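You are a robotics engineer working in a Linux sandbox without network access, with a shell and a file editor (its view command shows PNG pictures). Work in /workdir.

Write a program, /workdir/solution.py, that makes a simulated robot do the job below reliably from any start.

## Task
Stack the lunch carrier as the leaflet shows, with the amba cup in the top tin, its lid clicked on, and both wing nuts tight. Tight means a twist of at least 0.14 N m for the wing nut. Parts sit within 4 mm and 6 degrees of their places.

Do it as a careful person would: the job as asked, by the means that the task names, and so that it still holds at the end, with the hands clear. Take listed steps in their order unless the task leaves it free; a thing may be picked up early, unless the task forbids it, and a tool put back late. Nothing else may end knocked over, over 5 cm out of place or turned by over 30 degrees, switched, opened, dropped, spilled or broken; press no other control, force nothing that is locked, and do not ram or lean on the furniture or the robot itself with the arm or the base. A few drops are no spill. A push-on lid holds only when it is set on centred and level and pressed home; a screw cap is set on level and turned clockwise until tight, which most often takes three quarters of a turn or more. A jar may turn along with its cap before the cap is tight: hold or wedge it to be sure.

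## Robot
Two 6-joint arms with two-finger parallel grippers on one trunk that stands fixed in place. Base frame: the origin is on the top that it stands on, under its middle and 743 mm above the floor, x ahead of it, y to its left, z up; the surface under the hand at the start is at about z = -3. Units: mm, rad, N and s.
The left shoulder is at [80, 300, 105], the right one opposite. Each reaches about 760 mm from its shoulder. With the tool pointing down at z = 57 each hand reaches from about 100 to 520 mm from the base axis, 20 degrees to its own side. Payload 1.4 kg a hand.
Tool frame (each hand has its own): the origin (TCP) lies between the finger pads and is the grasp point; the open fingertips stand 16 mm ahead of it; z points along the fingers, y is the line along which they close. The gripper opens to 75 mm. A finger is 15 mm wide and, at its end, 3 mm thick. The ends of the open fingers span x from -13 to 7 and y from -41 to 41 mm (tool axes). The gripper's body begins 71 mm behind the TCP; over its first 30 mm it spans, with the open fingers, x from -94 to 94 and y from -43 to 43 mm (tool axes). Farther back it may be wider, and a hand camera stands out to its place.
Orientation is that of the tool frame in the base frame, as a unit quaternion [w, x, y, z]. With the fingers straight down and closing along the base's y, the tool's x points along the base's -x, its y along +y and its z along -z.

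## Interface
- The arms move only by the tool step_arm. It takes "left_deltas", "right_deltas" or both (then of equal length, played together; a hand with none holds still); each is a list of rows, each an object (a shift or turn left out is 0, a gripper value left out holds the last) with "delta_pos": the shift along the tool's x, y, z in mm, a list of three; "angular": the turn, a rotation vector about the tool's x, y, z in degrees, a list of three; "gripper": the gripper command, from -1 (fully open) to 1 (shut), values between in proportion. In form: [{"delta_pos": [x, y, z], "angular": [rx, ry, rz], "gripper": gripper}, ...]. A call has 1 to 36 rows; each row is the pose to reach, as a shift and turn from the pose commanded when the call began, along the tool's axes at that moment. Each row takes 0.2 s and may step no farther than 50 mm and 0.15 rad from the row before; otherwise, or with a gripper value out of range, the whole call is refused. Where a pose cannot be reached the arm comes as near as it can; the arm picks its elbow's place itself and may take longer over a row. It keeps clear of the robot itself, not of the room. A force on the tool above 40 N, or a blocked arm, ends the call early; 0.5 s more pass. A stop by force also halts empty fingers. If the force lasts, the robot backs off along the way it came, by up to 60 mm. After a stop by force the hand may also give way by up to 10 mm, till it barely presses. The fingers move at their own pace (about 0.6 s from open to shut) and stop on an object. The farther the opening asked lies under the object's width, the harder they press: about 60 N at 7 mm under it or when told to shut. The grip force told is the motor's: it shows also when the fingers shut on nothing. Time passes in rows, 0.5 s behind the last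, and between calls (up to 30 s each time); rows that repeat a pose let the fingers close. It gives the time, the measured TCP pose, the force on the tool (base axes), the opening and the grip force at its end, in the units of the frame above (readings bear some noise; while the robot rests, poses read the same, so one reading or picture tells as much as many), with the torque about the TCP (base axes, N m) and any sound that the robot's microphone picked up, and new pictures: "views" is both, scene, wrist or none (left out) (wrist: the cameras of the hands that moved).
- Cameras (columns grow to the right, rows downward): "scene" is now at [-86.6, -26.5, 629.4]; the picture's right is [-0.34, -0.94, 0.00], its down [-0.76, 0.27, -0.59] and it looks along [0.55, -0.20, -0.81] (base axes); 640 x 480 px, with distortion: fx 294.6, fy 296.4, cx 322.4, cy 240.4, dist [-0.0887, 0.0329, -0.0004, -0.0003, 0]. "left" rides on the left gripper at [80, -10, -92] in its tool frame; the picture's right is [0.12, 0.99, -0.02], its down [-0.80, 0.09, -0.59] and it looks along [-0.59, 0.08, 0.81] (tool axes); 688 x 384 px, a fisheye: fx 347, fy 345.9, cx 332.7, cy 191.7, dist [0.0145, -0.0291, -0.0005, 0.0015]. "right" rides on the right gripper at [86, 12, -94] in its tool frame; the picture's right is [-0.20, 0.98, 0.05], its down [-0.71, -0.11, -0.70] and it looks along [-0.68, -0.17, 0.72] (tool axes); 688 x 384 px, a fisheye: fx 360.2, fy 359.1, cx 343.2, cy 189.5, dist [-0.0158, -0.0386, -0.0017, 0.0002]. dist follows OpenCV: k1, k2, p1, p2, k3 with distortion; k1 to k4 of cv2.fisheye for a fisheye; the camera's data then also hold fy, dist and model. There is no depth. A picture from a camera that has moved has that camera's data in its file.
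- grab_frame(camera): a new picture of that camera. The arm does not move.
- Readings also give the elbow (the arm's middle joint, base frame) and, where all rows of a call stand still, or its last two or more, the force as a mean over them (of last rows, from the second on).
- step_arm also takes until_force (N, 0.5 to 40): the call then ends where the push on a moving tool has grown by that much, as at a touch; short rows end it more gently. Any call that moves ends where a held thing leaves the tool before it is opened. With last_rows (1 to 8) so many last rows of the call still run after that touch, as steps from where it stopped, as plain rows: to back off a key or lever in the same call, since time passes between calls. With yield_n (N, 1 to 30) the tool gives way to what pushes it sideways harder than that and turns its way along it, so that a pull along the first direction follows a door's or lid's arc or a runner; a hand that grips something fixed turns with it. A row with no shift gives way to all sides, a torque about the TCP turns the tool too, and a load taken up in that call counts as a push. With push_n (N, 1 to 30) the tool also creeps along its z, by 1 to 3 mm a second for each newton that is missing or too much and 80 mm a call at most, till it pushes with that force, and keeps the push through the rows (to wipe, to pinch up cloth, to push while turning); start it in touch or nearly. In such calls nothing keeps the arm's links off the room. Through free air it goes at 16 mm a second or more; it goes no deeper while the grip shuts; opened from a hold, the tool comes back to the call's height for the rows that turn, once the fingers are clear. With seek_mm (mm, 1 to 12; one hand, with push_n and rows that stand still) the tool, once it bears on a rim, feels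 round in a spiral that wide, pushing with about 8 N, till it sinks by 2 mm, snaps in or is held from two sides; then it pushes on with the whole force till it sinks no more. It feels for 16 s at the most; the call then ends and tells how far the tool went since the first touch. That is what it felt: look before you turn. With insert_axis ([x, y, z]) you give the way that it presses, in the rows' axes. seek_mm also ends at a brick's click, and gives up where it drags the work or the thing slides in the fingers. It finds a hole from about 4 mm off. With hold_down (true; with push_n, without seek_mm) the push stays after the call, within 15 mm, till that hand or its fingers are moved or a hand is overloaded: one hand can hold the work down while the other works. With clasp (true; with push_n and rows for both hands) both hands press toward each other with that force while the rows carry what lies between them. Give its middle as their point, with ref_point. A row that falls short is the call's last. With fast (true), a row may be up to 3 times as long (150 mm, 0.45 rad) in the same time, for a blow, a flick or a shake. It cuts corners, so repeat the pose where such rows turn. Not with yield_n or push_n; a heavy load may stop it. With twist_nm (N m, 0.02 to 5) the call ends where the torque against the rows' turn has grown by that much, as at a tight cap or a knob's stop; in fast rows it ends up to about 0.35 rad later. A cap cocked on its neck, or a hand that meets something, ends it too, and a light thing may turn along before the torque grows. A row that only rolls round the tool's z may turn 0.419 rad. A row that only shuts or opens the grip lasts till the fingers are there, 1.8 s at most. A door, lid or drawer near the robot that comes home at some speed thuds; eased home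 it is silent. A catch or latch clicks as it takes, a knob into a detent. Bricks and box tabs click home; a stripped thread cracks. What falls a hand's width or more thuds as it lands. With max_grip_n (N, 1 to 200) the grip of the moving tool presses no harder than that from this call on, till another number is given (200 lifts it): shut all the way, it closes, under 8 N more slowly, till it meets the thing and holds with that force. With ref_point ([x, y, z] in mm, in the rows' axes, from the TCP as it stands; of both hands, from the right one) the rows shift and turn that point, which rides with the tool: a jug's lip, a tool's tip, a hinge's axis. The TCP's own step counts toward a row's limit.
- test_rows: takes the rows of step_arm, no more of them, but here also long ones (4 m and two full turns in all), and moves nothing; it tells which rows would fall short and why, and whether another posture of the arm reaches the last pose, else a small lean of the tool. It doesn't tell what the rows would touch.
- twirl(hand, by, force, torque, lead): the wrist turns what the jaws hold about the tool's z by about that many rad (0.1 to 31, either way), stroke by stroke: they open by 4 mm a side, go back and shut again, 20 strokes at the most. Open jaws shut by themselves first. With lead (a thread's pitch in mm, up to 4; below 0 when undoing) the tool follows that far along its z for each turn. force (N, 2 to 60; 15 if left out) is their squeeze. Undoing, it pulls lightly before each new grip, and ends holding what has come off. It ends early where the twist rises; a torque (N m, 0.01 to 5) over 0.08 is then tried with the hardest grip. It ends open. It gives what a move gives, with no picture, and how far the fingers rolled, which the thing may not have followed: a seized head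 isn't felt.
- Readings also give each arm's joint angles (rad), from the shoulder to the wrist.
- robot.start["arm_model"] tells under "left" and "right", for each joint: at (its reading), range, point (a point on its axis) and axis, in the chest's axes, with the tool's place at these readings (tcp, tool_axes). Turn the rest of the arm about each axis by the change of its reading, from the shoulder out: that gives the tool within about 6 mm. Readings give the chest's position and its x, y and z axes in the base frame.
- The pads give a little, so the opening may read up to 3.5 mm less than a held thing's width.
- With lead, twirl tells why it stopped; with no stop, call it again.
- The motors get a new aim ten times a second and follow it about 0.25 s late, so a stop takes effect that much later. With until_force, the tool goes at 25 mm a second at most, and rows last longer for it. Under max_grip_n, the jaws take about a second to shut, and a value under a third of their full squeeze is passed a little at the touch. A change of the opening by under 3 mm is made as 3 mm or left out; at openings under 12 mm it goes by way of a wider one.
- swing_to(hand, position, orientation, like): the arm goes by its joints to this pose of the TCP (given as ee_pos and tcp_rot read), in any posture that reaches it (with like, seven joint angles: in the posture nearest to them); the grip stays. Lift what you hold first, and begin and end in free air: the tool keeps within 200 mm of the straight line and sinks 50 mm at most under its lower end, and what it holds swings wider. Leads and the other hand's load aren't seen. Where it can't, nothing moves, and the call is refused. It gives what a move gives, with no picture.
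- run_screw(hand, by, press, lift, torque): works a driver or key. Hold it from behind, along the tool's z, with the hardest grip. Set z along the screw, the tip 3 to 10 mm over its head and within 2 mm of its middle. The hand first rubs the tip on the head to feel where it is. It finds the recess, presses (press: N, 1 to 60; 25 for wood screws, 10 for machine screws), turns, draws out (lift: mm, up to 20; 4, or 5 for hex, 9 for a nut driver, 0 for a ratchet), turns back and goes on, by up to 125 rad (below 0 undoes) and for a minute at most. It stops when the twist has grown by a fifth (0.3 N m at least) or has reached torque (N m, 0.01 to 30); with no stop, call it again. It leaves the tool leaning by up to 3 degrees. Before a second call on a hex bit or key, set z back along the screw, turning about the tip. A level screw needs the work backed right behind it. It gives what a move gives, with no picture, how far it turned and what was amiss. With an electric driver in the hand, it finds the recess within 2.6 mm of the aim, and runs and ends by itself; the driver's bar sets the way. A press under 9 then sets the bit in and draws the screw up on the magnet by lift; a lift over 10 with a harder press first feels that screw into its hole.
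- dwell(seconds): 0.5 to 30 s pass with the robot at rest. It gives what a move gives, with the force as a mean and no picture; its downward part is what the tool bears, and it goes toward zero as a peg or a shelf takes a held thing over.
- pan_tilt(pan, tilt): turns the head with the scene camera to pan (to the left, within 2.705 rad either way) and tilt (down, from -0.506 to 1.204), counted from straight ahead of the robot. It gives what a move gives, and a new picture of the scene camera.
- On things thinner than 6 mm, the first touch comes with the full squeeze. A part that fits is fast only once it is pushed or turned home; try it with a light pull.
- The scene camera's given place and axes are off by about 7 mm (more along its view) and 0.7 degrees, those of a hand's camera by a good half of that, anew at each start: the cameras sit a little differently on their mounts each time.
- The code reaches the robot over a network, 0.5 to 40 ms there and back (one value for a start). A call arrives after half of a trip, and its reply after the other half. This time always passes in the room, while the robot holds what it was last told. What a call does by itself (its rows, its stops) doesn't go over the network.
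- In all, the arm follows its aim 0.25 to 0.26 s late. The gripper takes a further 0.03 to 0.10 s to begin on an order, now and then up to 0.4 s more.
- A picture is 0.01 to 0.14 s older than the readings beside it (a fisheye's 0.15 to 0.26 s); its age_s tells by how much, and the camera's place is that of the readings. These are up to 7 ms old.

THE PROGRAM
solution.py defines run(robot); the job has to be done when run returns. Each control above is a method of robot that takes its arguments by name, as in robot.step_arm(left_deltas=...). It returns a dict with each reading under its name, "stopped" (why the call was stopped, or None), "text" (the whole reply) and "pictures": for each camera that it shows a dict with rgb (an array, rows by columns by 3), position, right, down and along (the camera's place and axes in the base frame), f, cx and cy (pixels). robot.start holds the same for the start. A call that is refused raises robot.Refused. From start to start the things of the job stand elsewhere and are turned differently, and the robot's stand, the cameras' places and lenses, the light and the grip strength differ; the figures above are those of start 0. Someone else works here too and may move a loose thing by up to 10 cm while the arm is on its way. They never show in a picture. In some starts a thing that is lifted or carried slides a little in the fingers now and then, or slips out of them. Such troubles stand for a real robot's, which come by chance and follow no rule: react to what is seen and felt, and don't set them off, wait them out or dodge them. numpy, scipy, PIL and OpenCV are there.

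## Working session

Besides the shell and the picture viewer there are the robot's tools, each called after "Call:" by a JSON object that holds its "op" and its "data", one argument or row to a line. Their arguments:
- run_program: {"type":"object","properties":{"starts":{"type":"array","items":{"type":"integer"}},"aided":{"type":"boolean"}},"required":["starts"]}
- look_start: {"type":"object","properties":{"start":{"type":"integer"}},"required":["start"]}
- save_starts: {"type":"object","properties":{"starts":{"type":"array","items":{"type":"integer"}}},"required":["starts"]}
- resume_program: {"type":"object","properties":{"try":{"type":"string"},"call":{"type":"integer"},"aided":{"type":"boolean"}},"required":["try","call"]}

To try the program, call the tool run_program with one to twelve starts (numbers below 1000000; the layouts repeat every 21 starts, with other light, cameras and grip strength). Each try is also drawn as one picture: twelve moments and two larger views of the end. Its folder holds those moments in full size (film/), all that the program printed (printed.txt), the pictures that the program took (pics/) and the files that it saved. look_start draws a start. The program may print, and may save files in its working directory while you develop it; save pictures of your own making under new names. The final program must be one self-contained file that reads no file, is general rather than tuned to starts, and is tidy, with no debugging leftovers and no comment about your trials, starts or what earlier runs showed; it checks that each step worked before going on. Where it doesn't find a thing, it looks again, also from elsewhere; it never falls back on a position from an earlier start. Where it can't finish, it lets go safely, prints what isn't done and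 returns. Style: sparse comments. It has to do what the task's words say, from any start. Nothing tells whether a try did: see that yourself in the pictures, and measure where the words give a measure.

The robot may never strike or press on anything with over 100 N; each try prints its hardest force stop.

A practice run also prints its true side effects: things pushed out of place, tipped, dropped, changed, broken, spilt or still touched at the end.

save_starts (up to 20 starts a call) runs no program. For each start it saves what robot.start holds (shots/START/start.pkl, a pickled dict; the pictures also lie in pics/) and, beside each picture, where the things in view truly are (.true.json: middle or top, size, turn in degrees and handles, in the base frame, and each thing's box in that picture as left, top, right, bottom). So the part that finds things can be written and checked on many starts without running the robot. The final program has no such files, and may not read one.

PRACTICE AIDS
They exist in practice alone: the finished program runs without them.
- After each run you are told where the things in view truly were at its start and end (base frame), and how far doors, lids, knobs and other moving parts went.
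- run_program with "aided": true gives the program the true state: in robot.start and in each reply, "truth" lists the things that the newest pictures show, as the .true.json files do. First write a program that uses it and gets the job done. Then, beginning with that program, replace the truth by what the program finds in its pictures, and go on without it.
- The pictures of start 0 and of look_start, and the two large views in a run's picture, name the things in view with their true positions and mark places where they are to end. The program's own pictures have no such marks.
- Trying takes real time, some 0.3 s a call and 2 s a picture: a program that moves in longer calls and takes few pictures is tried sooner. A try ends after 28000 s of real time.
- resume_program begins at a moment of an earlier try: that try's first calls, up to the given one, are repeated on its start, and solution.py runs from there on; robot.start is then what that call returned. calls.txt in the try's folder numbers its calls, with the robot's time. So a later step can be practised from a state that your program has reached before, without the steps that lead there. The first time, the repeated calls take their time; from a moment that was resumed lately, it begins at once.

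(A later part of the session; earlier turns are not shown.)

```bash
cd /workdir; ls; ls -la src dev dev/nets 2>/dev/null; ls /tmp/data 2>/dev/null; ls /tmp/data/syn | wc -l; ps aux | grep python | head; df -h /tmp /workdir
```

```text
dev
layouts.txt
m1.png
m2.png
nets
pics
plot_layouts.py
runs
shots
solution.py
src
start0
syn1.log
train_a.log
dev:
total 2264
drwxr-xr-x 3 agent agent   4096 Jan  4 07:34 .
drwxr-xr-x 9 agent agent   4096 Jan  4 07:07 ..
drwxr-xr-x 2 agent agent   4096 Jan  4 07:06 __pycache__
-rw-r--r-- 1 agent agent   1147 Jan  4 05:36 a2.py
-rw-r--r-- 1 agent agent    686 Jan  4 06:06 a3.py
-rw-r--r-- 1 agent agent    873 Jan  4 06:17 a4.py
-rw-r--r-- 1 agent agent    447 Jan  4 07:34 a5.py
-rw-r--r-- 1 agent agent   2741 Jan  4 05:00 armfit.py
-rw-r--r-- 1 agent agent    997 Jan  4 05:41 build.py
-rw-r--r-- 1 agent agent   1193 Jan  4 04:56 cam.py
-rw-r--r-- 1 agent agent    589 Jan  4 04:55 crop.py
-rw-r--r-- 1 agent agent   6730 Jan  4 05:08 devlib.py
-rw-r--r-- 1 agent agent    457 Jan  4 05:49 diag.py
-rw-r--r-- 1 agent agent   1335 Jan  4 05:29 e1.py
-rw-r--r-- 1 agent agent    440 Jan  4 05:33 e2.py
-rw-r--r-- 1 agent agent   2389 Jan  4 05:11 exp_close.py
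-rw-r--r-- 1 agent agent   1553 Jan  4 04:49 exp_collect.py
-rw-r--r-- 1 agent agent    686 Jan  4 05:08 exp_fric.py
-rw-r--r-- 1 agent agent   1321 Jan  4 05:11 gauge.py
-rw-r--r-- 1 agent agent  13382 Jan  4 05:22 geo.py
-rw-r--r-- 1 agent agent   1261 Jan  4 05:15 hand_view.py
-rw-r--r-- 1 agent agent   3955 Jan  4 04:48 kin.py
-rw-r--r-- 1 agent agent   2185 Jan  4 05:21 leaf.py
-rw-r--r-- 1 agent agent 761984 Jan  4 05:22 leaf1.png
-rw-r--r-- 1 agent agent 694523 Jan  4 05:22 leaf2.png
-rw-r--r-- 1 agent agent   3551 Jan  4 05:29 mech.py
-rw-r--r-- 1 agent agent    764 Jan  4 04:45 mont.py
-rw-r--r-- 1 agent agent   6725 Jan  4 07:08 net.py
-rw-r--r-- 1 agent agent    971 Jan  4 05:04 plot.py
-rw-r--r-- 1 agent agent   4427 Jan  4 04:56 sfm.py
-rw-r--r-- 1 agent agent 353363 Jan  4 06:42 sol.py
-rw-r--r-- 1 agent agent  16317 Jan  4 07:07 synth.py
-rw-r--r-- 1 agent agent    319 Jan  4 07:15 t1.log
-rw-r--r-- 1 agent agent    319 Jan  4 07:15 t2.log
-rw-r--r-- 1 agent agent   8047 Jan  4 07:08 train.py
-rw-r--r-- 1 agent agent    177 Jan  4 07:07 unpack.py
-rwxr-xr-x 1 agent agent    112 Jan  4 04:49 use.sh
-rw-r--r-- 1 agent agent    476 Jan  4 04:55 v.py
-rw-r--r-- 1 agent agent 307647 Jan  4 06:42 weights.txt
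-rw-r--r-- 1 agent agent   1643 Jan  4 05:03 zoom.py

src:
total 80
drwxr-xr-x 2 agent agent  4096 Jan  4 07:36 .
drwxr-xr-x 9 agent agent  4096 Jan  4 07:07 ..
-rw-r--r-- 1 agent agent   297 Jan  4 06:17 0_head.py
-rw-r--r-- 1 agent agent  6118 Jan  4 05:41 1_kin.py
-rw-r--r-- 1 agent agent  5742 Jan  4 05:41 2_vision.py
-rw-r--r-- 1 agent agent  3651 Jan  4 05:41 3_parts.py
-rw-r--r-- 1 agent agent 13161 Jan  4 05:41 4_world.py
-rw-r--r-- 1 agent agent  9900 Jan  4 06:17 5_plan.py
-rw-r--r-- 1 agent agent  6766 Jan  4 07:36 6_rig.py
-rw-r--r-- 1 agent agent 11319 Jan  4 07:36 7_job.py
real
syn
18000
agent     5099  0.0  0.0   4320  2676 ?        S    08:35   0:00 grep python
Filesystem      Size  Used Avail Use% Mounted on
/dev/vda        252G  8.7G   73G  11% /
/dev/vda        252G  8.7G   73G  11% /
```

```bash
cd /workdir/src; cat 0_head.py 1_kin.py 2_vision.py 3_parts.py
```

```text
"""Stacks the lunch carrier with two soft arms, guided by the head and hand cameras."""
import base64
import lzma

import numpy as np
from scipy.ndimage import maximum_filter
from scipy.sparse.csgraph import dijkstra
from scipy.spatial import cKDTree
from scipy.spatial.transform import Rotation

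# Geometry and kinematics

SIDE = {"left": 1.0, "right": -1.0}
OTHER = {"left": "right", "right": "left"}
DOWN = np.diag([-1.0, 1.0, -1.0])
UP = np.array([0.0, 0.0, 1.0])
SHOULDER_Z, SHOULDER_OUT, UPPER_ARM, WRIST_DROP = 105.1, 20.0, 264.0, 74.0
FOREARM = np.array([245.0, 0.0, 60.0])
WRIST_IN_TOOL = np.array([-44.0, 0.0, -166.3])
JOINT_LOW = np.array([-2.58, -1.536, -1.536, -3.107, -1.536, -2.059])
JOINT_HIGH = np.array([2.58, 2.059, 1.483, -0.035, 1.536, 2.059])
LINK_MASSES = ((1.4, (0, 0, 130)), (1.0, (120, 0, 55)), (0.47, (20, 0, -55)), (0.4, (0, 0, -35)), (0.7, (-35, 0, -90)))


def norm(v):
    return np.sqrt((np.asarray(v) ** 2).sum(-1))


def wrap(angle, period=2 * np.pi):
    return (angle + period / 2) % period - period / 2


def bearing(v):
    return np.arctan2(v[..., 1], v[..., 0])


def rot(axis, angle):
    angle = np.asarray(angle, float)
    i, j = (axis + 1) % 3, (axis + 2) % 3
    m = np.zeros(angle.shape + (3, 3))
    m[..., axis, axis] = 1
    m[..., i, i] = m[..., j, j] = np.cos(angle)
    m[..., j, i] = np.sin(angle)
    m[..., i, j] = -m[..., j, i]
    return m


def turn(vector):
    return Rotation.from_rotvec(vector).as_matrix()


def turn_vector(r):
    return Rotation.from_matrix(r).as_rotvec()


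def pose(p=(0, 0, 0), r=np.eye(3)):
    p, r = np.asarray(p, float), np.asarray(r, float)
    t = np.zeros(np.broadcast_shapes(p.shape[:-1], r.shape[:-2]) + (4, 4))
    t[..., :3, :3], t[..., :3, 3], t[..., 3, 3] = r, p, 1
    return t


def raised(height):
    return pose(np.multiply.outer(height, UP))


def spun(angle):
    return pose(r=rot(2, angle))


def inv(t):
    r = np.swapaxes(t[..., :3, :3], -1, -2)
    return pose(-(r @ t[..., :3, 3:])[..., 0], r)


def apply(t, points):
    shift = t[:3, 3] if t.ndim == 2 else t[..., None, :3, 3]
    return np.asarray(points) @ np.swapaxes(t[..., :3, :3], -1, -2) + shift


def shifted(t, step):
    """The pose moved, and turned about its own origin, along the outer axes."""
    return pose(t[..., :3, 3] + step[..., :3], turn(step[..., 3:]) @ t[..., :3, :3])


def step_between(a, b):
    spin = turn_vector(b[..., :3, :3] @ np.swapaxes(a[..., :3, :3], -1, -2))
    return np.concatenate([b[..., :3, 3] - a[..., :3, 3], spin], -1)


def straight(a, b, mm, rad):
    step = step_between(a, b)
    count = int(max(norm(step[:3]) / mm, norm(step[3:]) / rad)) + 1
    return shifted(a, np.outer(np.arange(1, count + 1) / count, step))


def aim(heading, lean, roll=0.0):
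    """Tool axes with the fingers leaning from straight down toward the heading."""
    return rot(2, heading) @ rot(1, -np.asarray(lean)) @ DOWN @ rot(2, roll)


def arm_base(hand):
    return np.array([60.0, 300.0 * SIDE[hand], SHOULDER_Z])


def links(hand, q):
    """Poses of the upper arm, forearm, wrist, hand and tool."""
    r = rot(2, q[..., 0])
    p = arm_base(hand) + SHOULDER_OUT * r[..., 0]
    out = []
    for axis, k, reach in ((1, 1, UP * UPPER_ARM), (1, 2, FOREARM), (1, 3, -UP * WRIST_DROP), (0, 4, UP * 0)):
        r = r @ rot(axis, q[..., k])
        out.append(pose(p, r))
        p = p + r @ reach
    r = r @ rot(2, q[..., 5]) @ DOWN
    return out + [pose(p - r @ WRIST_IN_TOOL, r)]


def fk(hand, q):
    return links(hand, q)[-1]


def ik(hand, tool):
    """Joint angles for tool poses; NaN where they are out of reach."""
    r = tool[..., :3, :3]
    w = tool[..., :3, 3] + r @ WRIST_IN_TOOL - arm_base(hand)
    yaw = bearing(w)
    m = rot(2, -yaw) @ r @ DOWN
    pitch = wrap(np.arctan2(m[..., 0, 2], m[..., 2, 2]) + 0.8) - 0.8
    x = norm(w[..., :2]) - SHOULDER_OUT + WRIST_DROP * np.sin(pitch)
    z = w[..., 2] + WRIST_DROP * np.cos(pitch)
    fore = norm(FOREARM)
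    with np.errstate(invalid="ignore"):
        bend = np.arccos((x ** 2 + z ** 2 - UPPER_ARM ** 2 - fore ** 2) / (2 * UPPER_ARM * fore))
    shoulder = np.arctan2(x, z) - np.arctan2(fore * np.sin(bend), UPPER_ARM + fore * np.cos(bend))
    elbow = bend - np.arctan2(FOREARM[0], FOREARM[2])
    return np.stack([yaw, shoulder, elbow, pitch - shoulder - elbow,
                     -np.arcsin(np.clip(m[..., 1, 2], -1, 1)), bearing(m[..., 1, 1::-1])], -1)


def joint_room(q):
    """Distance to the nearest joint stop or singular posture, in rad."""
    room = np.minimum(q - JOINT_LOW, JOINT_HIGH - q).min(-1)
    fore = q[..., 1] + q[..., 2]
    out = (SHOULDER_OUT + UPPER_ARM * np.sin(q[..., 1]) + FOREARM[0] * np.cos(fore) + FOREARM[2] * np.sin(fore)
           - WRIST_DROP * np.sin(fore + q[..., 3]))
    limits = [room, (q[..., 2] + 1.1) / 2, (out - 90) / 200, 1.4 - np.abs(q[..., 4])]
    return np.nan_to_num(np.min(limits, 0), nan=-1.0)


def joint_lines(hand, frames):
    """Directions of the six joint axes and a point on each."""
    pitch, wrist = frames[0][..., :3, 1], frames[3]
    axes = [np.broadcast_to(UP, pitch.shape), pitch, pitch, pitch, wrist[..., :3, 0], wrist[..., :3, 2]]
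    points = [np.broadcast_to(arm_base(hand), pitch.shape)] + [frames[i][..., :3, 3] for i in (0, 1, 2, 3, 3)]
    return np.stack(axes, -2), np.stack(points, -2)


def jacobian(hand, q, point):
    axes, points = joint_lines(hand, links(hand, q))
    return np.hstack([np.cross(axes, point - points), axes]).T


def gravity(hand, q, load):
    """Joint torques from the arm's own weight, and from a load (mass, place in the tool), in N m."""
    frames = links(hand, q)
    axes, points = joint_lines(hand, frames)

    def torque(link, mass, place):
        centre = frames[link][..., :3, :3] @ np.asarray(place, float) + frames[link][..., :3, 3]
        about = (np.cross(centre[..., None, :] - points, -9.81e-3 * mass * UP) * axes).sum(-1)
        return about * (np.arange(6) <= link + 1)

    return sum(torque(i, *link) for i, link in enumerate(LINK_MASSES)), torque(4, *load)


def read_joints(hand, reply):
    a, s = reply[hand + "_joint angles"], SIDE[hand]
    q = np.array([-s * a[0], a[1], a[3] - np.pi / 2, a[4] - np.pi / 2, s * (a[5] - np.pi / 2), s * a[6]])
    tip = fk(hand, q)[:3, 3]
    jac = jacobian(hand, q, tip)[:3]
    return q + jac.T @ np.linalg.solve(jac @ jac.T + 1e4 * np.eye(3), reply[hand + "_ee_pos"] - tip)

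# Cameras and the detector

TINS = ("red", "green", "blue", "cream")
POINT_CLASSES = TINS + ("ear", "tip", "foot", "frame", "knob", "eye", "gripend", "grip", "cup", "cap", "well",
                        "nut", "wing", "hub", "finger", "block", "corner")
CLASSES = POINT_CLASSES + ("rim", "rod", "plate", "cuprim", "capedge", "board")


class Lens:
    def __init__(self, picture):
        self.focal = np.array([picture["f"], picture["fy"]])
        self.centre = np.array([picture["cx"], picture["cy"]])
        self.dist = picture["dist"]
        self.fisheye = picture["model"] == "fisheye"
        self.size = np.array(picture["rgb"].shape[1::-1])

    def pixel(self, p):
        k = self.dist
        if self.fisheye:
            r = norm(p[..., :2]) + 1e-9
            angle = np.arctan2(r, p[..., 2])
            u = np.minimum(angle, 1.3) ** 2
            flat = p[..., :2] * (angle * np.polyval([*k[3::-1], 1], u) / r)[..., None]
        else:
            x, y = np.moveaxis(p[..., :2] / np.maximum(p[..., 2:], 1e-3), -1, 0)
            u = np.minimum(x * x + y * y, 4)
            g = np.polyval([k[4], k[1], k[0], 1], u)
            flat = np.stack([x * g + 2 * k[2] * x * y + k[3] * (u + 2 * x * x),
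                             y * g + 2 * k[3] * x * y + k[2] * (u + 2 * y * y)], -1)
        return flat * self.focal + self.centre

    def ray(self, pixel):
        flat = (pixel - self.centre) / self.focal
        for _ in range(12):
            r = norm(flat)[..., None] + 1e-9
            angle = r if self.fisheye else np.arctan(r)
            ray = np.concatenate([flat * np.sin(angle) / r, np.cos(angle)], -1)
            flat = flat + (pixel - self.pixel(ray)) / self.focal
        return ray

    def shows(self, p, border=0):
        pixel = self.pixel(p)
        return (p[..., 2] > 0.53 * norm(p)) & ((pixel > border) & (pixel < self.size - border)).all(-1)


def camera_pose(picture):
    u, _, v = np.linalg.svd(np.stack([picture["right"], picture["down"], picture["along"]], 1))
    return pose(picture["position"], u @ v)


class Detector:
    """A small U-Net that marks the parts' key points and outlines."""
    DOWNWARD, UPWARD = (1, 2, 2, 2, 1), (1, 1, 2)

    def __init__(self):
        data, self.layers = lzma.decompress(base64.b85decode("".join(WEIGHTS.split()))), []
        while data:
            rows, columns = map(int, np.frombuffer(data, "<u2", 2))
            step, bias = np.frombuffer(data, "<f2", 2 * columns, 4).astype(np.float32).reshape(2, -1)
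            codes = np.frombuffer(data, np.int8, rows * columns, 4 + 4 * columns).reshape(rows, columns)
            self.layers.append((codes * step, bias))
            data = data[4 + (4 + rows) * columns:]

    @staticmethod
    def dense(x, layer):
        return (x.reshape(-1, x.shape[-1]) @ layer[0] + layer[1]).reshape(*x.shape[:-1], -1)

    @staticmethod
    def residual(x, layer):
        h, w, c = x.shape
        flat = np.pad(x, ((1, 2), (1, 1), (0, 0))).reshape(-1, c)
        out = sum(flat[k // 3 * (w + 2) + k % 3:][:h * (w + 2)] @ layer[0][k * c:k * c + c] for k in range(9))
        return np.maximum(x + out.reshape(h, w + 2, c)[:, :w] + layer[1], 0)

    def features(self, rgb):
        x = 2 * np.sqrt(np.pad(rgb, ((0, -rgb.shape[0] % 32), (0, -rgb.shape[1] % 32), (0, 0)))
                        / np.float32(rgb.mean() + 5)) - 2
        x = np.lib.stride_tricks.sliding_window_view(np.pad(x, ((1, 1), (1, 1), (0, 0)), "edge"), (4, 4, 3))
        x = x[::2, ::2].reshape(len(x) // 2 + 1, -1, 48)
        layers, skips = iter(self.layers), []
        for level, depth in enumerate(self.DOWNWARD):
            if level:
                h, w, c = x.shape
                x = x.reshape(h // 2, 2, w // 2, -1).swapaxes(1, 2).reshape(h // 2, w // 2, -1)
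            x = np.maximum(self.dense(x, next(layers)), 0)
            for _ in range(depth):
                x = self.residual(x, next(layers))
            skips.append(x)
        for skip, depth in zip(skips[-2::-1], self.UPWARD):
            x = self.dense(x, next(layers)).reshape(*x.shape[:2], 2, -1).swapaxes(1, 2).reshape(skip.shape)
            x = np.maximum(x + skip, 0)
            for _ in range(depth):
                x = self.residual(x, next(layers))
        return np.maximum(self.dense(x, next(layers)), 0)

    def __call__(self, rgb, upside_down):
        """Rows of class, column, row, score and spread in pixels."""
        features = self.features(rgb[::-1, ::-1] if upside_down else rgb)
        heat = 1 / (1 + np.exp(-np.clip(self.dense(features, self.layers[-2]), -20, 20)))
        row, column, kind = np.nonzero(heat > 0.15)
        if not len(row):
            return np.zeros((0, 5))
        vote = self.dense(features[row, column], self.layers[-1]).reshape(len(row), -1, 3)[np.arange(len(row)), kind]
        pixel = np.c_[column, row] * 4 + 1.5 + 3 * vote[:, :2]
        if upside_down:
            pixel = np.array(rgb.shape[1::-1]) - 1 - pixel
        score, spread = heat[row, column, kind], np.exp(vote[:, 2])
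        votes = np.c_[kind, pixel, score, spread]
        on_curve = kind >= len(POINT_CLASSES)
        found = [*votes[on_curve & (score > 0.5) & (norm(vote[:, :2]) < 0.6)]]
        free = ~on_curve
        peaks = np.nonzero(free & (score > 0.25) & (score == maximum_filter(heat, (3, 3, 1))[row, column, kind]))[0]
        for i in peaks[np.argsort(-score[peaks])]:
            if free[i]:
                near = free & (kind == kind[i]) & (norm(pixel - pixel[i]) < 2.5 + 1.5 * spread[i])
                centre = np.average(pixel[near], 0, (score[near] / spread[near]) ** 2)
                found.append([kind[i], *centre, score[i], spread[i]])
                free &= ~near
        return np.reshape(found, (-1, 5))

# The parts, in mm at scale 1, with the origin in the middle of the underside

NUTS = ("nut", "second nut")
ROD_X, ROD_TOP, PLATE_TOP = 67.0, 220.7, 6.0
TIN_RADIUS, TIN_HEIGHT, TIN_PITCH, EAR_Z, EAR_HALF = 54.7, 45.6, 43.0, 31.5, 3.5
GRIP_Z, WING_Z = 43.0, 15.0


def ring(radius, z, count=72):
    return rot(2, np.linspace(0, 2 * np.pi, count))[..., 0] * radius + UP * z


def pair(label, x, y, z):
    return [(label, (x, y, z)), (label, (-x, -y, z))]


def solid(radius, low, high, x=0.0, y=0.0, half=(0.0, 0.0), hollow=False):
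    """An upright prism over a rectangle with rounded corners, or only its wall."""
    return x, y, (low + high) / 2, *half, (high - low) / 2, radius, hollow


class Part:
    def __init__(self, marks, lines, solids, mass=0.0, rest=np.eye(4)):
        self.marks, self.lines, self.solids, self.mass, self.rest = marks, lines, np.array(solids, float), mass, rest
        shell = []
        for x, y, z, a, b, c, radius, _ in self.solids:
            outline = ring(1.0, 0, 13 if max(a, b, radius) > 15 else 5)[1:]
            outline = outline * radius + np.sign(outline.round(3)) * (a, b, 0) + (x, y, z)
            shell += [outline + UP * dz for dz in np.linspace(-c, c, int(c / 15) + 2)]
        self.shell = np.concatenate(shell)

    def distance(self, points):
        s = self.solids
        off = np.abs(points[..., None, :] - s[:, :3]) - s[:, 3:6]
        across = np.hypot(np.maximum(off[..., 0], 0), np.maximum(off[..., 1], 0)) - s[:, 6]
        across = np.where(s[:, 7] > 0, np.abs(across) - 1.5, across)
        outside = np.hypot(np.maximum(across, 0), np.maximum(off[..., 2], 0))
        return (outside + np.minimum(np.maximum(across, off[..., 2]), 0)).min(-1)


def tin(colour, food_top, extra=()):
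    ears = [solid(11.5, EAR_Z - EAR_HALF, EAR_Z + EAR_HALF, x) for x in (ROD_X, -ROD_X)]
    return Part([(colour, (0, 0, TIN_HEIGHT)), *pair("ear", ROD_X, 0, EAR_Z), *extra],
                [("rim", ring(TIN_RADIUS, TIN_HEIGHT))],
                [solid(TIN_RADIUS, 0, 46, hollow=True), solid(TIN_RADIUS, 0, food_top), *ears], 0.4)


NUT = Part([("nut", (0, 0, 8)), ("hub", (0, 0, 0)), *pair("wing", 12, 0, WING_Z)], [],
           [solid(6.5, 0, 10), solid(1.7, 5, 18.4, half=(14, 0))], rest=pose((0, 8, 6.5), rot(0, np.pi / 2)))
PARTS = {
    "frame": Part([("frame", (0, 0, PLATE_TOP)), *pair("tip", ROD_X, 0, ROD_TOP), *pair("foot", ROD_X, 0, PLATE_TOP)],
                  [("plate", ring(59.7, PLATE_TOP - 0.3)),
                   *[("rod", np.linspace((x, 0, 9), (x, 0, ROD_TOP - 2), 50)) for x in (ROD_X, -ROD_X)]],
                  [solid(60, 0, PLATE_TOP), solid(11, 0, PLATE_TOP, half=(ROD_X, 0)),
                   solid(2.8, 0, ROD_TOP, ROD_X), solid(2.8, 0, ROD_TOP, -ROD_X)], 0.4),
    "red": tin("red", 29), "green": tin("green", 29), "blue": tin("blue", 29),
    "cream": tin("cream", 14, [("well", (0, 0, 14))]),
    "cup": Part([("cup", (0, 0, 27))], [("cuprim", ring(20.2, 27, 48))], [solid(21, 0, 27)], 0.04),
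    "cap": Part([("cap", (0, 0, 9.4))], [("capedge", ring(24.3, 9.2, 48))], [solid(24.5, 0, 9.4)]),
    "lid": Part([("knob", (0, 0, 30))], [("plate", ring(56, 4.6))],
                [solid(56, 0, 7), solid(36, 0, 13), solid(13, 0, 30)], 0.12),
    "handle": Part([("grip", (0, 0, GRIP_Z)), *pair("eye", ROD_X, 0, 2), *pair("gripend", 0, 32, GRIP_Z)], [],
                   [solid(11, 0, 4, half=(ROD_X, 0)), solid(7, 0, 4, half=(0, 41)), solid(3, 0, 46, y=42),
                    solid(3, 0, 46, y=-42), solid(8, 35, 51, half=(0, 26))], 0.1),
    NUTS[0]: NUT, NUTS[1]: NUT,
    "block": Part(pair("block", 44, 0, 16), [], [solid(4, 0, 44, half=(51, 18))]),
}
```

```bash
cd /workdir/src; cat 4_world.py 5_plan.py
```

```text
# What is where: one Kalman filter over the arms' errors, the cameras' mounts and the parts

def spread(mm, rad):
    return np.r_[np.broadcast_to(mm, 3), np.broadcast_to(rad, 3)]


def on_table(mm, rad):
    return spread((mm, mm, 0.2), (0.003, 0.003, rad))


class World:
    ARM_PRIOR = {
        "offset": (0, (12, 12, 12, 50, 50, 50)),
        "flex": ((0, 1, 2, 10, 25, 10), (0.1, 2, 3, 8, 15, 10)),
        "play": ((3.5, 1.5, 1, 3, 3, 3), (1.5, 1.5, 1, 3, 3, 3)),
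        "drift": (0, (2, 2, 2, 5, 5, 5)),
    }
    PLAY = 0.004

    def __init__(self, start):
        self.detect = Detector()
        self.lens = {name: Lens(picture) for name, picture in start["pictures"].items()}
        self.q = {hand: read_joints(hand, start) for hand in SIDE}
        self.gap = {hand: start[hand + "_finger_gap"] for hand in SIDE}
        self.slack = {hand: np.zeros(6) for hand in SIDE}
        self.mount = {hand: inv(fk(hand, self.q[hand])) @ camera_pose(start["pictures"][hand]) for hand in SIDE}
        self.head = camera_pose(start["pictures"]["scene"])
        self.parent, self.local, self.board_points = {}, {}, np.zeros((0, 3))
        blocks = {"scale": (0.97, [0.035]), "table": (-4, [5]),
                  "head": (0, spread(6, 0.012)), "shake": (0, spread(1, 0.003))}
        for hand in SIDE:
            blocks[hand, "mount"] = 0, spread(4, 0.008)
            for name, (mean, sigma) in self.ARM_PRIOR.items():
                blocks[hand, name] = np.multiply(mean, 1e-3), np.multiply(sigma, 1e-3)
        blocks.update({name: (0, np.ones(6)) for name in PARTS})
        ends = np.cumsum([len(sigma) for _, sigma in blocks.values()])
        self.slot = {name: slice(end - len(block[1]), end) for (name, block), end in zip(blocks.items(), ends)}
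        self.x = np.concatenate([np.broadcast_to(mean, len(sigma)) for mean, sigma in blocks.values()])
        self.cov = np.diag(np.concatenate([sigma for _, sigma in blocks.values()]) ** 2)

    @property
    def scale(self):
        return self.x[self.slot["scale"]][0]

    @property
    def table(self):
        return self.x[self.slot["table"]][0]

    def held(self, hand):
        return next((name for name, parent in self.parent.items() if parent == hand), None)

    def load(self, hand):
        name = self.held(hand)
        return (PARTS[name].mass, apply(self.local[name], 20 * UP)) if name else (0.0, UP)

    def joint_error(self, hand, q, x=None):
        x = self.x if x is None else x
        offset, flex, play, drift = (x[..., self.slot[hand, name]] for name in self.ARM_PRIOR)
        return offset + flex * sum(gravity(hand, q, self.load(hand))) + play * self.slack[hand] + drift

    def joints(self, hand, tool):
        """The readings at which the tool truly stands at these poses."""
        q = ik(hand, tool)
        return q - self.joint_error(hand, q)

    def pose(self, name, x=None):
        x = self.x if x is None else x
        if name == "table":
            return raised(x[..., self.slot[name]][..., 0])
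        if name in SIDE:
            return fk(name, self.q[name] + self.joint_error(name, self.q[name], x))
        return self.pose(self.parent[name], x) @ shifted(self.local[name], x[..., self.slot[name]])

    def relative(self, name, to):
        return inv(self.pose(to)) @ self.pose(name)

    def camera(self, name, x=None):
        x = self.x if x is None else x
        if name == "scene":
            return self.head @ shifted(pose(), x[..., self.slot["head"]] + x[..., self.slot["shake"]])
        return self.pose(name, x) @ self.mount[name] @ shifted(pose(), x[..., self.slot[name, "mount"]])

    def fade(self, block, keep, sigma):
        slot = self.slot[block]
        self.x[slot] *= keep
        self.cov[slot] *= np.reshape(keep, (-1, 1))
        self.cov[:, slot] *= keep
        self.cov[slot, slot] += np.diag(np.square(sigma))

    def put(self, name, parent, local, sigma):
        self.parent[name], self.local[name] = parent, local
        self.fade(name, 0.0, sigma)

    def lay(self, name, place, yaw, mm, rad):
        """Take the part to rest on the table."""
        local = pose((*place[:2], 0), rot(2, yaw)) @ PARTS[name].rest
        sigma = on_table(mm, rad) + (spread((0, 0, 3), (0.1, 0.1, 0)) if name in NUTS + ("block",) else 0)
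        self.put(name, "table", local, sigma)

    def doubt(self, name, sigma):
        self.fade(name, 1.0, sigma)

    def forget(self, name):
        self.parent.pop(name, None)

    def read(self, reply):
        for hand in SIDE:
            q = read_joints(hand, reply)
            step, self.q[hand], self.gap[hand] = q - self.q[hand], q, reply[hand + "_finger_gap"]
            self.slack[hand] = np.clip(self.slack[hand] - step / self.PLAY, -1, 1)
            keep = np.exp(-np.abs(step) / 0.6 - min(norm(step) * 5, 0.06))
            self.fade((hand, "drift"), keep, np.multiply(self.ARM_PRIOR["drift"][1], 1e-3) * np.sqrt(1 - keep ** 2))

    def model(self):
        """Owner, class, place and outline number of everything that a picture may show."""
        rows = []
        for hand in SIDE:
            rows += [(hand, "finger", (1, s * (self.gap[hand] / 2 + 1.3), 15.5), -1) for s in (1, -1)]
        for name in self.parent:
            rows += [(name, label, point, -1) for label, point in PARTS[name].marks]
            for label, line in PARTS[name].lines:
                rows += [(name, label, point, len(rows)) for point in line]
        owner, label, place, outline = zip(*rows)
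        return np.array(owner), np.array([CLASSES.index(c) for c in label]), np.array(place), np.array(outline)

    def project(self, camera, owner, place, x):
        """Pixels, their derivatives by the state, pixels per mm, and which lie ahead of the camera."""
        tries = np.vstack([x, x + 1e-5 * np.eye(len(x))])
        view, points = inv(self.camera(camera, tries)), np.zeros((len(tries), len(place), 3))
        for name in set(owner.tolist()):
            size = 1.0 if name in SIDE else tries[:, self.slot["scale"], None]
            points[:, owner == name] = apply(view @ self.pose(name, tries), place[owner == name] * size)
        lens, at = self.lens[camera], points[0]
        pixel = lens.pixel(at)
        slope = np.stack([lens.pixel(at + d) - pixel for d in 1e-3 * np.eye(3)], -1) / 1e-3
        jac = slope @ (points[1:] - at).transpose(1, 2, 0) / 1e-5
        return pixel, jac, lens.focal[0] / norm(at), lens.shows(at, -60)

    def drop_ray(self, camera, pixel, height):
        eye = self.camera(camera)
        ray = self.lens[camera].ray(pixel) @ eye[:3, :3].T
        return eye[:3, 3] + ray * (self.table + height * self.scale - eye[2, 3]) / np.minimum(ray[..., 2:], -1e-3)

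    def match_points(self, camera, found):
        """Pair key points with detections, the surest first; also the state that they suggest."""
        owner, label, place, outline = self.model()
        marks = np.nonzero(outline < 0)[0]
        pixel, jac, zoom, ahead = self.project(camera, owner[marks], place[marks], self.x)
        i, j = np.nonzero((label[marks, None] == found[:, 0]) & ahead[:, None])
        shift, cov, pairs = np.zeros(len(self.x)), self.cov, []
        while len(i):
            miss = found[j, 1:3] - pixel[i] - jac[i] @ shift
            noise = 2 * point_noise(found[j], zoom[i])[:, None, None] ** 2 * np.eye(2)
            scatter = ((jac.reshape(-1, len(shift)) @ cov).reshape(jac.shape) @ jac.swapaxes(1, 2))[i] + noise
            far = (miss * np.linalg.solve(scatter, miss[..., None])[..., 0]).sum(-1)
            like = found[j, 3] ** 2 * (1 + far / 8) ** -5 / np.sqrt(np.linalg.det(scatter))
            share = like / (np.bincount(i, like)[i] + np.bincount(j, like)[j] - like + 2e-5)
            best = np.argmax(np.where(far < 20, share, 0))
            if far[best] >= 20 or share[best] < 0.55:
                break
            gain = cov @ jac[i[best]].T @ np.linalg.inv(scatter[best])
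            shift, cov = shift + gain @ miss[best], cov - gain @ jac[i[best]] @ cov
            pairs.append((marks[i[best]], j[best]))
            rest = (i != i[best]) & (j != j[best])
            i, j = i[rest], j[rest]
        return np.array(pairs, int).reshape(-1, 2), self.x + shift, cov

    def discover(self, camera, found):
        """Put parts that are new or have moved where the picture shows them. True if there were any."""
        pairs = self.match_points(camera, found)[0]
        owner, label = self.model()[:2]
        spare = np.delete(found, pairs[:, 1], 0)
        lens, view, changed = self.lens[camera], inv(self.camera(camera)), False
        for name, part in PARTS.items():
            anchor, known = CLASSES.index(part.marks[0][0]), name in self.parent
            if known and (self.parent[name] != "table"
                          or ((owner[pairs[:, 0]] == name) & (label[pairs[:, 0]] == anchor)).any()):
                continue
            labels = np.array([CLASSES.index(c) for c, _ in part.marks])
            shape = apply(part.rest, [p for _, p in part.marks]) * self.scale
            yaws = np.arange(0, 2 * np.pi, 0.07)
            best = 0.0, None
            for row in np.nonzero((spare[:, 0] == anchor) & (spare[:, 3] > 0.45))[0]:
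                spot = self.drop_ray(camera, spare[row, 1:3], shape[0, 2] / self.scale)
                if not on_the_bench(spot) or known and norm(spot - self.pose(name)[:3, 3]) > 150:
                    continue
                points = spot + apply(spun(yaws), shape - shape[0])
                miss = norm(lens.pixel(apply(view, points))[:, :, None] - spare[:, 1:3])
                slop = 1.5 + (2 + 0.06 * norm(shape - shape[0])[:, None]) * lens.focal[0] / norm(apply(view, spot))
                fit = (np.exp(-(miss / slop) ** 2 / 2) * spare[:, 3] * (labels[:, None] == spare[:, 0])).max(-1).sum(-1)
                if fit.max() > best[0]:
                    yaw = yaws[fit.argmax()]
                    best = fit.max(), (row, spot - rot(2, yaw) @ shape[0], yaw, fit.max() - spare[row, 3] > 0.25)
            if best[1]:
                row, place, yaw, turned = best[1]
                self.lay(name, place, yaw, 15, 0.2 if turned else 0.9)
                spare, changed = np.delete(spare, row, 0), True
        return changed

    def see(self, camera, picture):
        """Fit the state to a picture. Gives how much of each part was recognised."""
        found = self.detect(picture["rgb"], camera in SIDE)
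        if camera == "scene":
            self.head = camera_pose(picture)
            self.fade("shake", 0.0, spread(1, 0.003))
        self.discover(camera, found)
        pairs, x, cov = self.match_points(camera, found)
        owner, label, place, outline = self.model()
        i, j = pairs.T
        edge = found[(found[:, 0] >= len(POINT_CLASSES)) & (found[:, 0] != CLASSES.index("board"))]
        edge = edge[::len(edge) // 500 + 1]
        for _ in range(5):
            pixel, jac, zoom, ahead = self.project(camera, owner, place, x)
            sigma = point_noise(found[j], zoom[i])
            miss = found[j, 1:3] - pixel[i]
            trust = 1 / (1 + (norm(miss) / sigma) ** 2 / 6)
            k, e, normal = match_outlines(edge, pixel, label, outline, ahead)
            gap = ((edge[e, 1:3] - pixel[k]) * normal).sum(-1)
            across = (normal[:, None] @ jac[k])[:, 0]
            blur = point_noise(edge[e], zoom[k]) ** 2
            close = np.exp(-gap ** 2 / (12 * blur + 12 * ((across @ cov) * across).sum(-1)))
            count = np.bincount(outline[k], close, len(owner))[outline[k]]
            rows = np.vstack([jac[i].reshape(-1, len(x)), across])
            weight = np.r_[np.repeat(trust / sigma ** 2, 2), close / blur * count / (30 + count ** 2 / 12)]
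            cov = np.linalg.solve(np.eye(len(x)) + self.cov @ (rows.T * weight) @ rows, self.cov)
            x = self.x + cov @ (rows.T * weight) @ (np.r_[miss.ravel(), gap] + rows @ (x - self.x))
        self.x, self.cov = x, (cov + cov.T) / 2
        if camera == "scene":
            foot = self.drop_ray(camera, found[found[:, 0] == CLASSES.index("board"), 1:3], 0)
            self.board_points = np.vstack([self.board_points, foot[on_the_bench(foot)]])
        return {name: (trust * found[j, 3])[owner[i] == name].sum() + min(close[owner[k] == name].sum() / 25, 2)
                for name in self.parent}


def on_the_bench(point):
    return (np.abs(point[..., 0] - 350) < 480) & (np.abs(point[..., 1]) < 860)


def point_noise(found, zoom):
    return np.sqrt(0.1 + found[:, 4] ** 2 + (0.3 * zoom) ** 2)


def match_outlines(edge, pixel, label, outline, ahead):
    """The nearest outline piece of its class for each edge point: piece, point and the piece's normal."""
    pieces = np.nonzero((outline[:-1] >= 0) & (outline[:-1] == outline[1:]) & ahead[:-1] & ahead[1:])[0]
    middle = (pixel[pieces] + pixel[pieces + 1]) / 2
    far, nearest = cKDTree(np.c_[label[pieces] * 1e3, middle]).query(edge[:, :3] * (1e3, 1, 1))
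    points = np.nonzero(far < 40)[0]
    pieces = pieces[nearest[points]]
    along = pixel[pieces + 1] - pixel[pieces]
    return pieces, points, along[:, ::-1] * (1, -1) / (norm(along)[:, None] + 1e-9)

# Room to move

OPEN = 75.0
MUST_STAY_LEVEL = TINS + ("cup", "frame")


class Trouble(Exception):
    """A step that did not go as planned."""


def balls(a, b, count, radius):
    return np.c_[np.linspace(a, b, count), np.full(count, radius)]


FINGER = np.vstack([balls((7 - r, r, z), (max(z - 21, -85) + r, r, z), count, r) for z, r, count in (
    (14.5, 1.5, 3), (9, 2, 3), (2, 2.7, 3), (-8, 3.7, 4), (-20, 5, 4), (-33, 7.3, 4), (-47, 10, 4), (-60, 12, 4))])
PALM = np.vstack([balls((-80, y, -80), (-4, y, -80), 5, 12) for y in (-31, 0, 31)] + [
    balls((-84, 0, -100), (-44, 0, -100), 2, 16), balls((-44, 0, -110), (-44, 0, -185), 4, 34)])
LIMBS = (balls((0, 0, 70), (0, 0, 264), 5, 48), balls((10, 0, 45), (245, 0, 60), 6, 46),
         balls((28, 0, -30), (60, 0, -74), 2, 36))
HEAD_POST = balls((-62, 0, 20), (-100, 0, 620), 12, 62)


class Space:
    def __init__(self, world):
        self.world, self.board, self.rng = world, None, np.random.default_rng(0)

    def hand_balls(self, hand, gap):
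        mount = self.world.mount[hand]
        camera = apply(mount, (0, 0, -13))
        fingers = [(FINGER + (0, gap / 2, 0, 0)) * (1, s, 1, 1) for s in (1, -1)]
        out = np.vstack([*fingers, PALM, balls((-10, 0, -120), camera, 6, 9), [*camera, 21]])
        out[:, 3] += 0.03 * norm(out[:, :3] - 16 * UP)
        return out

    def arm_balls(self, hand, q, gap=None):
        frames = links(hand, q + self.world.joint_error(hand, q))
        groups = [*zip(frames, LIMBS), (frames[-1], self.hand_balls(hand, self.world.gap[hand] if gap is None else gap))]
        return (np.concatenate([apply(frame, group[:, :3]) for frame, group in groups], -2),
                np.concatenate([group[:, 3] for _, group in groups]), frames[-1])

    def distance(self, points, skip=(), moved=None):
        """From points to the nearest part or piece of furniture; moved gives other poses for parts."""
        world, flat = self.world, points.reshape(-1, 3)
        far = np.minimum(np.minimum(flat[:, 2] - world.table + 4, 790 - flat[:, 0]), 100)
        for name in world.parent.keys() - set(skip):
            local = apply(inv(moved[name] if moved and name in moved else world.pose(name)), flat) / world.scale
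            shell = PARTS[name].shell
            near = np.nonzero(((local > shell.min(0) - 90) & (local < shell.max(0) + 90)).all(-1))[0]
            far[near] = np.minimum(far[near], PARTS[name].distance(local[near]) * world.scale)
        if self.board:
            place, half = self.board
            x, y, z = apply(inv(place), flat).T
            far = np.minimum(far, np.max([np.abs(x) - half, (0.59 * z - y) / 1.16 - 8, y - 205, z - 290], 0))
        return far.reshape(points.shape[:-1])

    def clearance(self, hand, q, gap=None, skip=(), moved=None, cargo=True, other=None):
        """The least gap round the arm and its load, for each posture; other: where the other arm will be."""
        world, name = self.world, self.world.held(hand)
        points, radii, tool = self.arm_balls(hand, q, gap)
        if name and cargo:
            shell = apply(tool @ world.relative(name, hand), PARTS[name].shell * world.scale)
            points, radii = np.concatenate([points, shell], -2), np.r_[radii, np.ones(shell.shape[-2])]
        far = self.distance(points, (*skip, name), moved)
        partner = OTHER[hand]
        beside, size, _ = self.arm_balls(partner, np.reshape(world.q[partner] if other is None else other, (-1, 6)))
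        big = size > 9
        robot = np.vstack([np.c_[beside[:, big].reshape(-1, 3), np.tile(size[big] + 12, len(beside))], HEAD_POST,
                           *[balls(arm_base(h) * (1, 1, 0), arm_base(h), 2, 62) for h in SIDE],
                           *[balls(arm_base(h) * (1, 1, 0) + (0, -80, -15), arm_base(h) * (1, 1, 0) + (0, 80, -15), 5, 42)
                             for h in SIDE]])
        squares = (points ** 2).sum(-1)[..., None] + (robot[:, :3] ** 2).sum(-1) - 2 * points @ robot[:, :3].T
        body = (np.sqrt(np.abs(squares)) - robot[:, 3]).min(-1)
        body[..., :3] = 100
        return (np.minimum(far, body) - radii).min(-1)

    def fits(self, hand, tools, room=0.12, **options):
        """Clearance at each tool pose; very low where the joints have no room."""
        q = self.world.joints(hand, tools)
        ok = joint_room(q) > room
        out = np.full(ok.shape, -1e3)
        if ok.any():
            out[ok] = np.concatenate([self.clearance(hand, part, **options)
                                      for part in np.array_split(q[ok], ok.sum() // 200 + 1)])
        return out

    def find_board(self):
        points = self.world.board_points[:, :2]
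        if len(points) < 20:
            return
        a, b = points[self.rng.integers(len(points), size=(2, 300))]
        across = (b - a)[:, ::-1] * (1, -1) / (norm(b - a)[:, None] + 1e-9)
        inside = (np.abs(((points - a[:, None]) * across[:, None]).sum(-1)) < 12) & (norm(b - a) > 40)[:, None]
        points = points[inside[inside.sum(-1).argmax()]]
        if len(points) < 20:
            return
        middle = points.mean(0)
        back = np.linalg.svd(points - middle, full_matrices=False)[2][1]
        place = pose((*middle, self.world.table), rot(2, bearing(back * np.sign(back @ middle)) - np.pi / 2))
        low, high = np.percentile((points - middle) @ place[:2, 0], (0.5, 99.5))
        self.board = place @ pose(((low + high) / 2, 0, 0)), max((high - low) / 2, 440 - (high - low) / 2) + 10

    def route(self, hand, goal, gap=None, margin=22):
        """Postures that lead from here to the goal."""
        world, name = self.world, self.world.held(hand)
        ends = np.array([world.q[hand], goal])
        if joint_room(goal) < 0:
            raise Trouble("out of reach")
        gap = max(world.gap[hand], gap or 0)
        least, tools = self.clearance(hand, ends, gap) - 2, fk(hand, ends)
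        upright = world.relative(name, hand)[:3, 2] if name in MUST_STAY_LEVEL else None
        level = None if upright is None else min(np.cos(0.16), (tools[:, 2, :3] @ upright).min() - 0.004)
        room = min(0.06, joint_room(ends).min() - 0.01)

        def free(q):
            need = np.minimum(margin, (least + 90 * np.abs(q[:, None] - ends).max(-1)).min(-1))
            ok = joint_room(q) > room
            if level:
                ok &= fk(hand, q)[:, 2, :3] @ upright > level
            if ok.any():
                ok[ok] = self.clearance(hand, q[ok], gap) >= need[ok]
            return ok

        nodes, cost = ends, np.zeros((0, 0))
        for reach in (0, 0.3, 0.6, 1, 1.5):
            if reach:
                near = tools[self.rng.integers(2, size=500)]
                size = reach * self.rng.random((500, 1))
                step = size * self.rng.normal(size=(500, 6)) * spread(130, (0, 0, 1) if level else (0.5, 0.5, 1))
                step[:, 2] += 100 * size[:, 0]
                swing = pose(arm_base(hand)) @ spun(size[:, 0] * self.rng.normal(size=500)) @ pose(-arm_base(hand))
                tries = ik(hand, swing @ shifted(near, step))
                nodes = np.vstack([nodes, tries[free(tries)][:40]])
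            known, cost = cost, norm((nodes[:, None] - nodes) * (2, 2, 2, 1, 1, 0.6)) + 0.3
            cost[:len(known), :len(known)] = known
            passed = set()
            for _ in range(150):
                previous = dijkstra(cost, indices=1, return_predecessors=True)[1]
                path = [0]
                while previous[path[-1]] >= 0:
                    path.append(previous[path[-1]])
                if len(path) == 1:
                    break
                for a, b in set(zip(path, path[1:])) - passed:
                    count = int(np.abs(nodes[a] - nodes[b]).max() / 0.035) + 3
                    if not free(np.linspace(nodes[a], nodes[b], count)).all():
                        cost[a, b] = cost[b, a] = 0
                        break
                    passed.add((a, b))
                else:
                    return nodes[path]
        raise Trouble("no free way for the %s arm" % hand)

    def viewpoint(self, hand, points, distance, elevation=(0.5, 1.2), across=None, other=None):
        """A tool pose from which the hand's camera sees the points, if possible at right angles to across."""
        world, rng, count = self.world, self.rng, 6000
        points = np.reshape(points, (-1, 3))
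        far = distance * rng.uniform(1, 1.7, count)
        axes = aim(rng.uniform(-np.pi, np.pi, count), np.pi / 2 - rng.uniform(*elevation, count))
        eyes = pose(points.mean(0) - axes[..., 2] * far[:, None], axes @ rot(2, rng.uniform(-np.pi, np.pi, count))
                    @ rot(0, rng.uniform(-0.32, -0.08, count)) @ rot(1, rng.uniform(-0.3, 0.3, count)))
        tools = eyes @ inv(world.camera(hand)) @ world.pose(hand)
        q = world.joints(hand, tools)
        cost = 2 * far / distance + 0.3 * norm(q - world.q[hand])
        if across is not None:
            cost += 3 * (axes[..., 2] @ across / norm(across)) ** 2
        cost += 3 * (~world.lens[hand].shows(apply(inv(eyes), points), 15)).mean(-1)
        best = np.nonzero(joint_room(q) > 0.15)[0]
        best = best[np.argsort(cost[best])[:300]]
        best = best[self.fits(hand, tools[best], other=other) > 20] if len(best) else best
        if not len(best):
            raise Trouble("no place to look from")
        partner = OTHER[hand]
        screens, size, _ = self.arm_balls(partner, world.q[partner] if other is None else np.reshape(other, (-1, 6))[0])
        rays = eyes[best, None, None, :3, 3] + np.linspace(0.1, 0.85, 16)[:, None] * (
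            points[:, None] - eyes[best, None, None, :3, 3])
        gaps, nearest = cKDTree(screens).query(rays)
        hidden = ((gaps < size[nearest] + 3) | (self.distance(rays, (world.held(partner),)) < 0)).any(-1)
        return tools[best[np.argmin(cost[best] + 5 * hidden.mean(-1))]]
```

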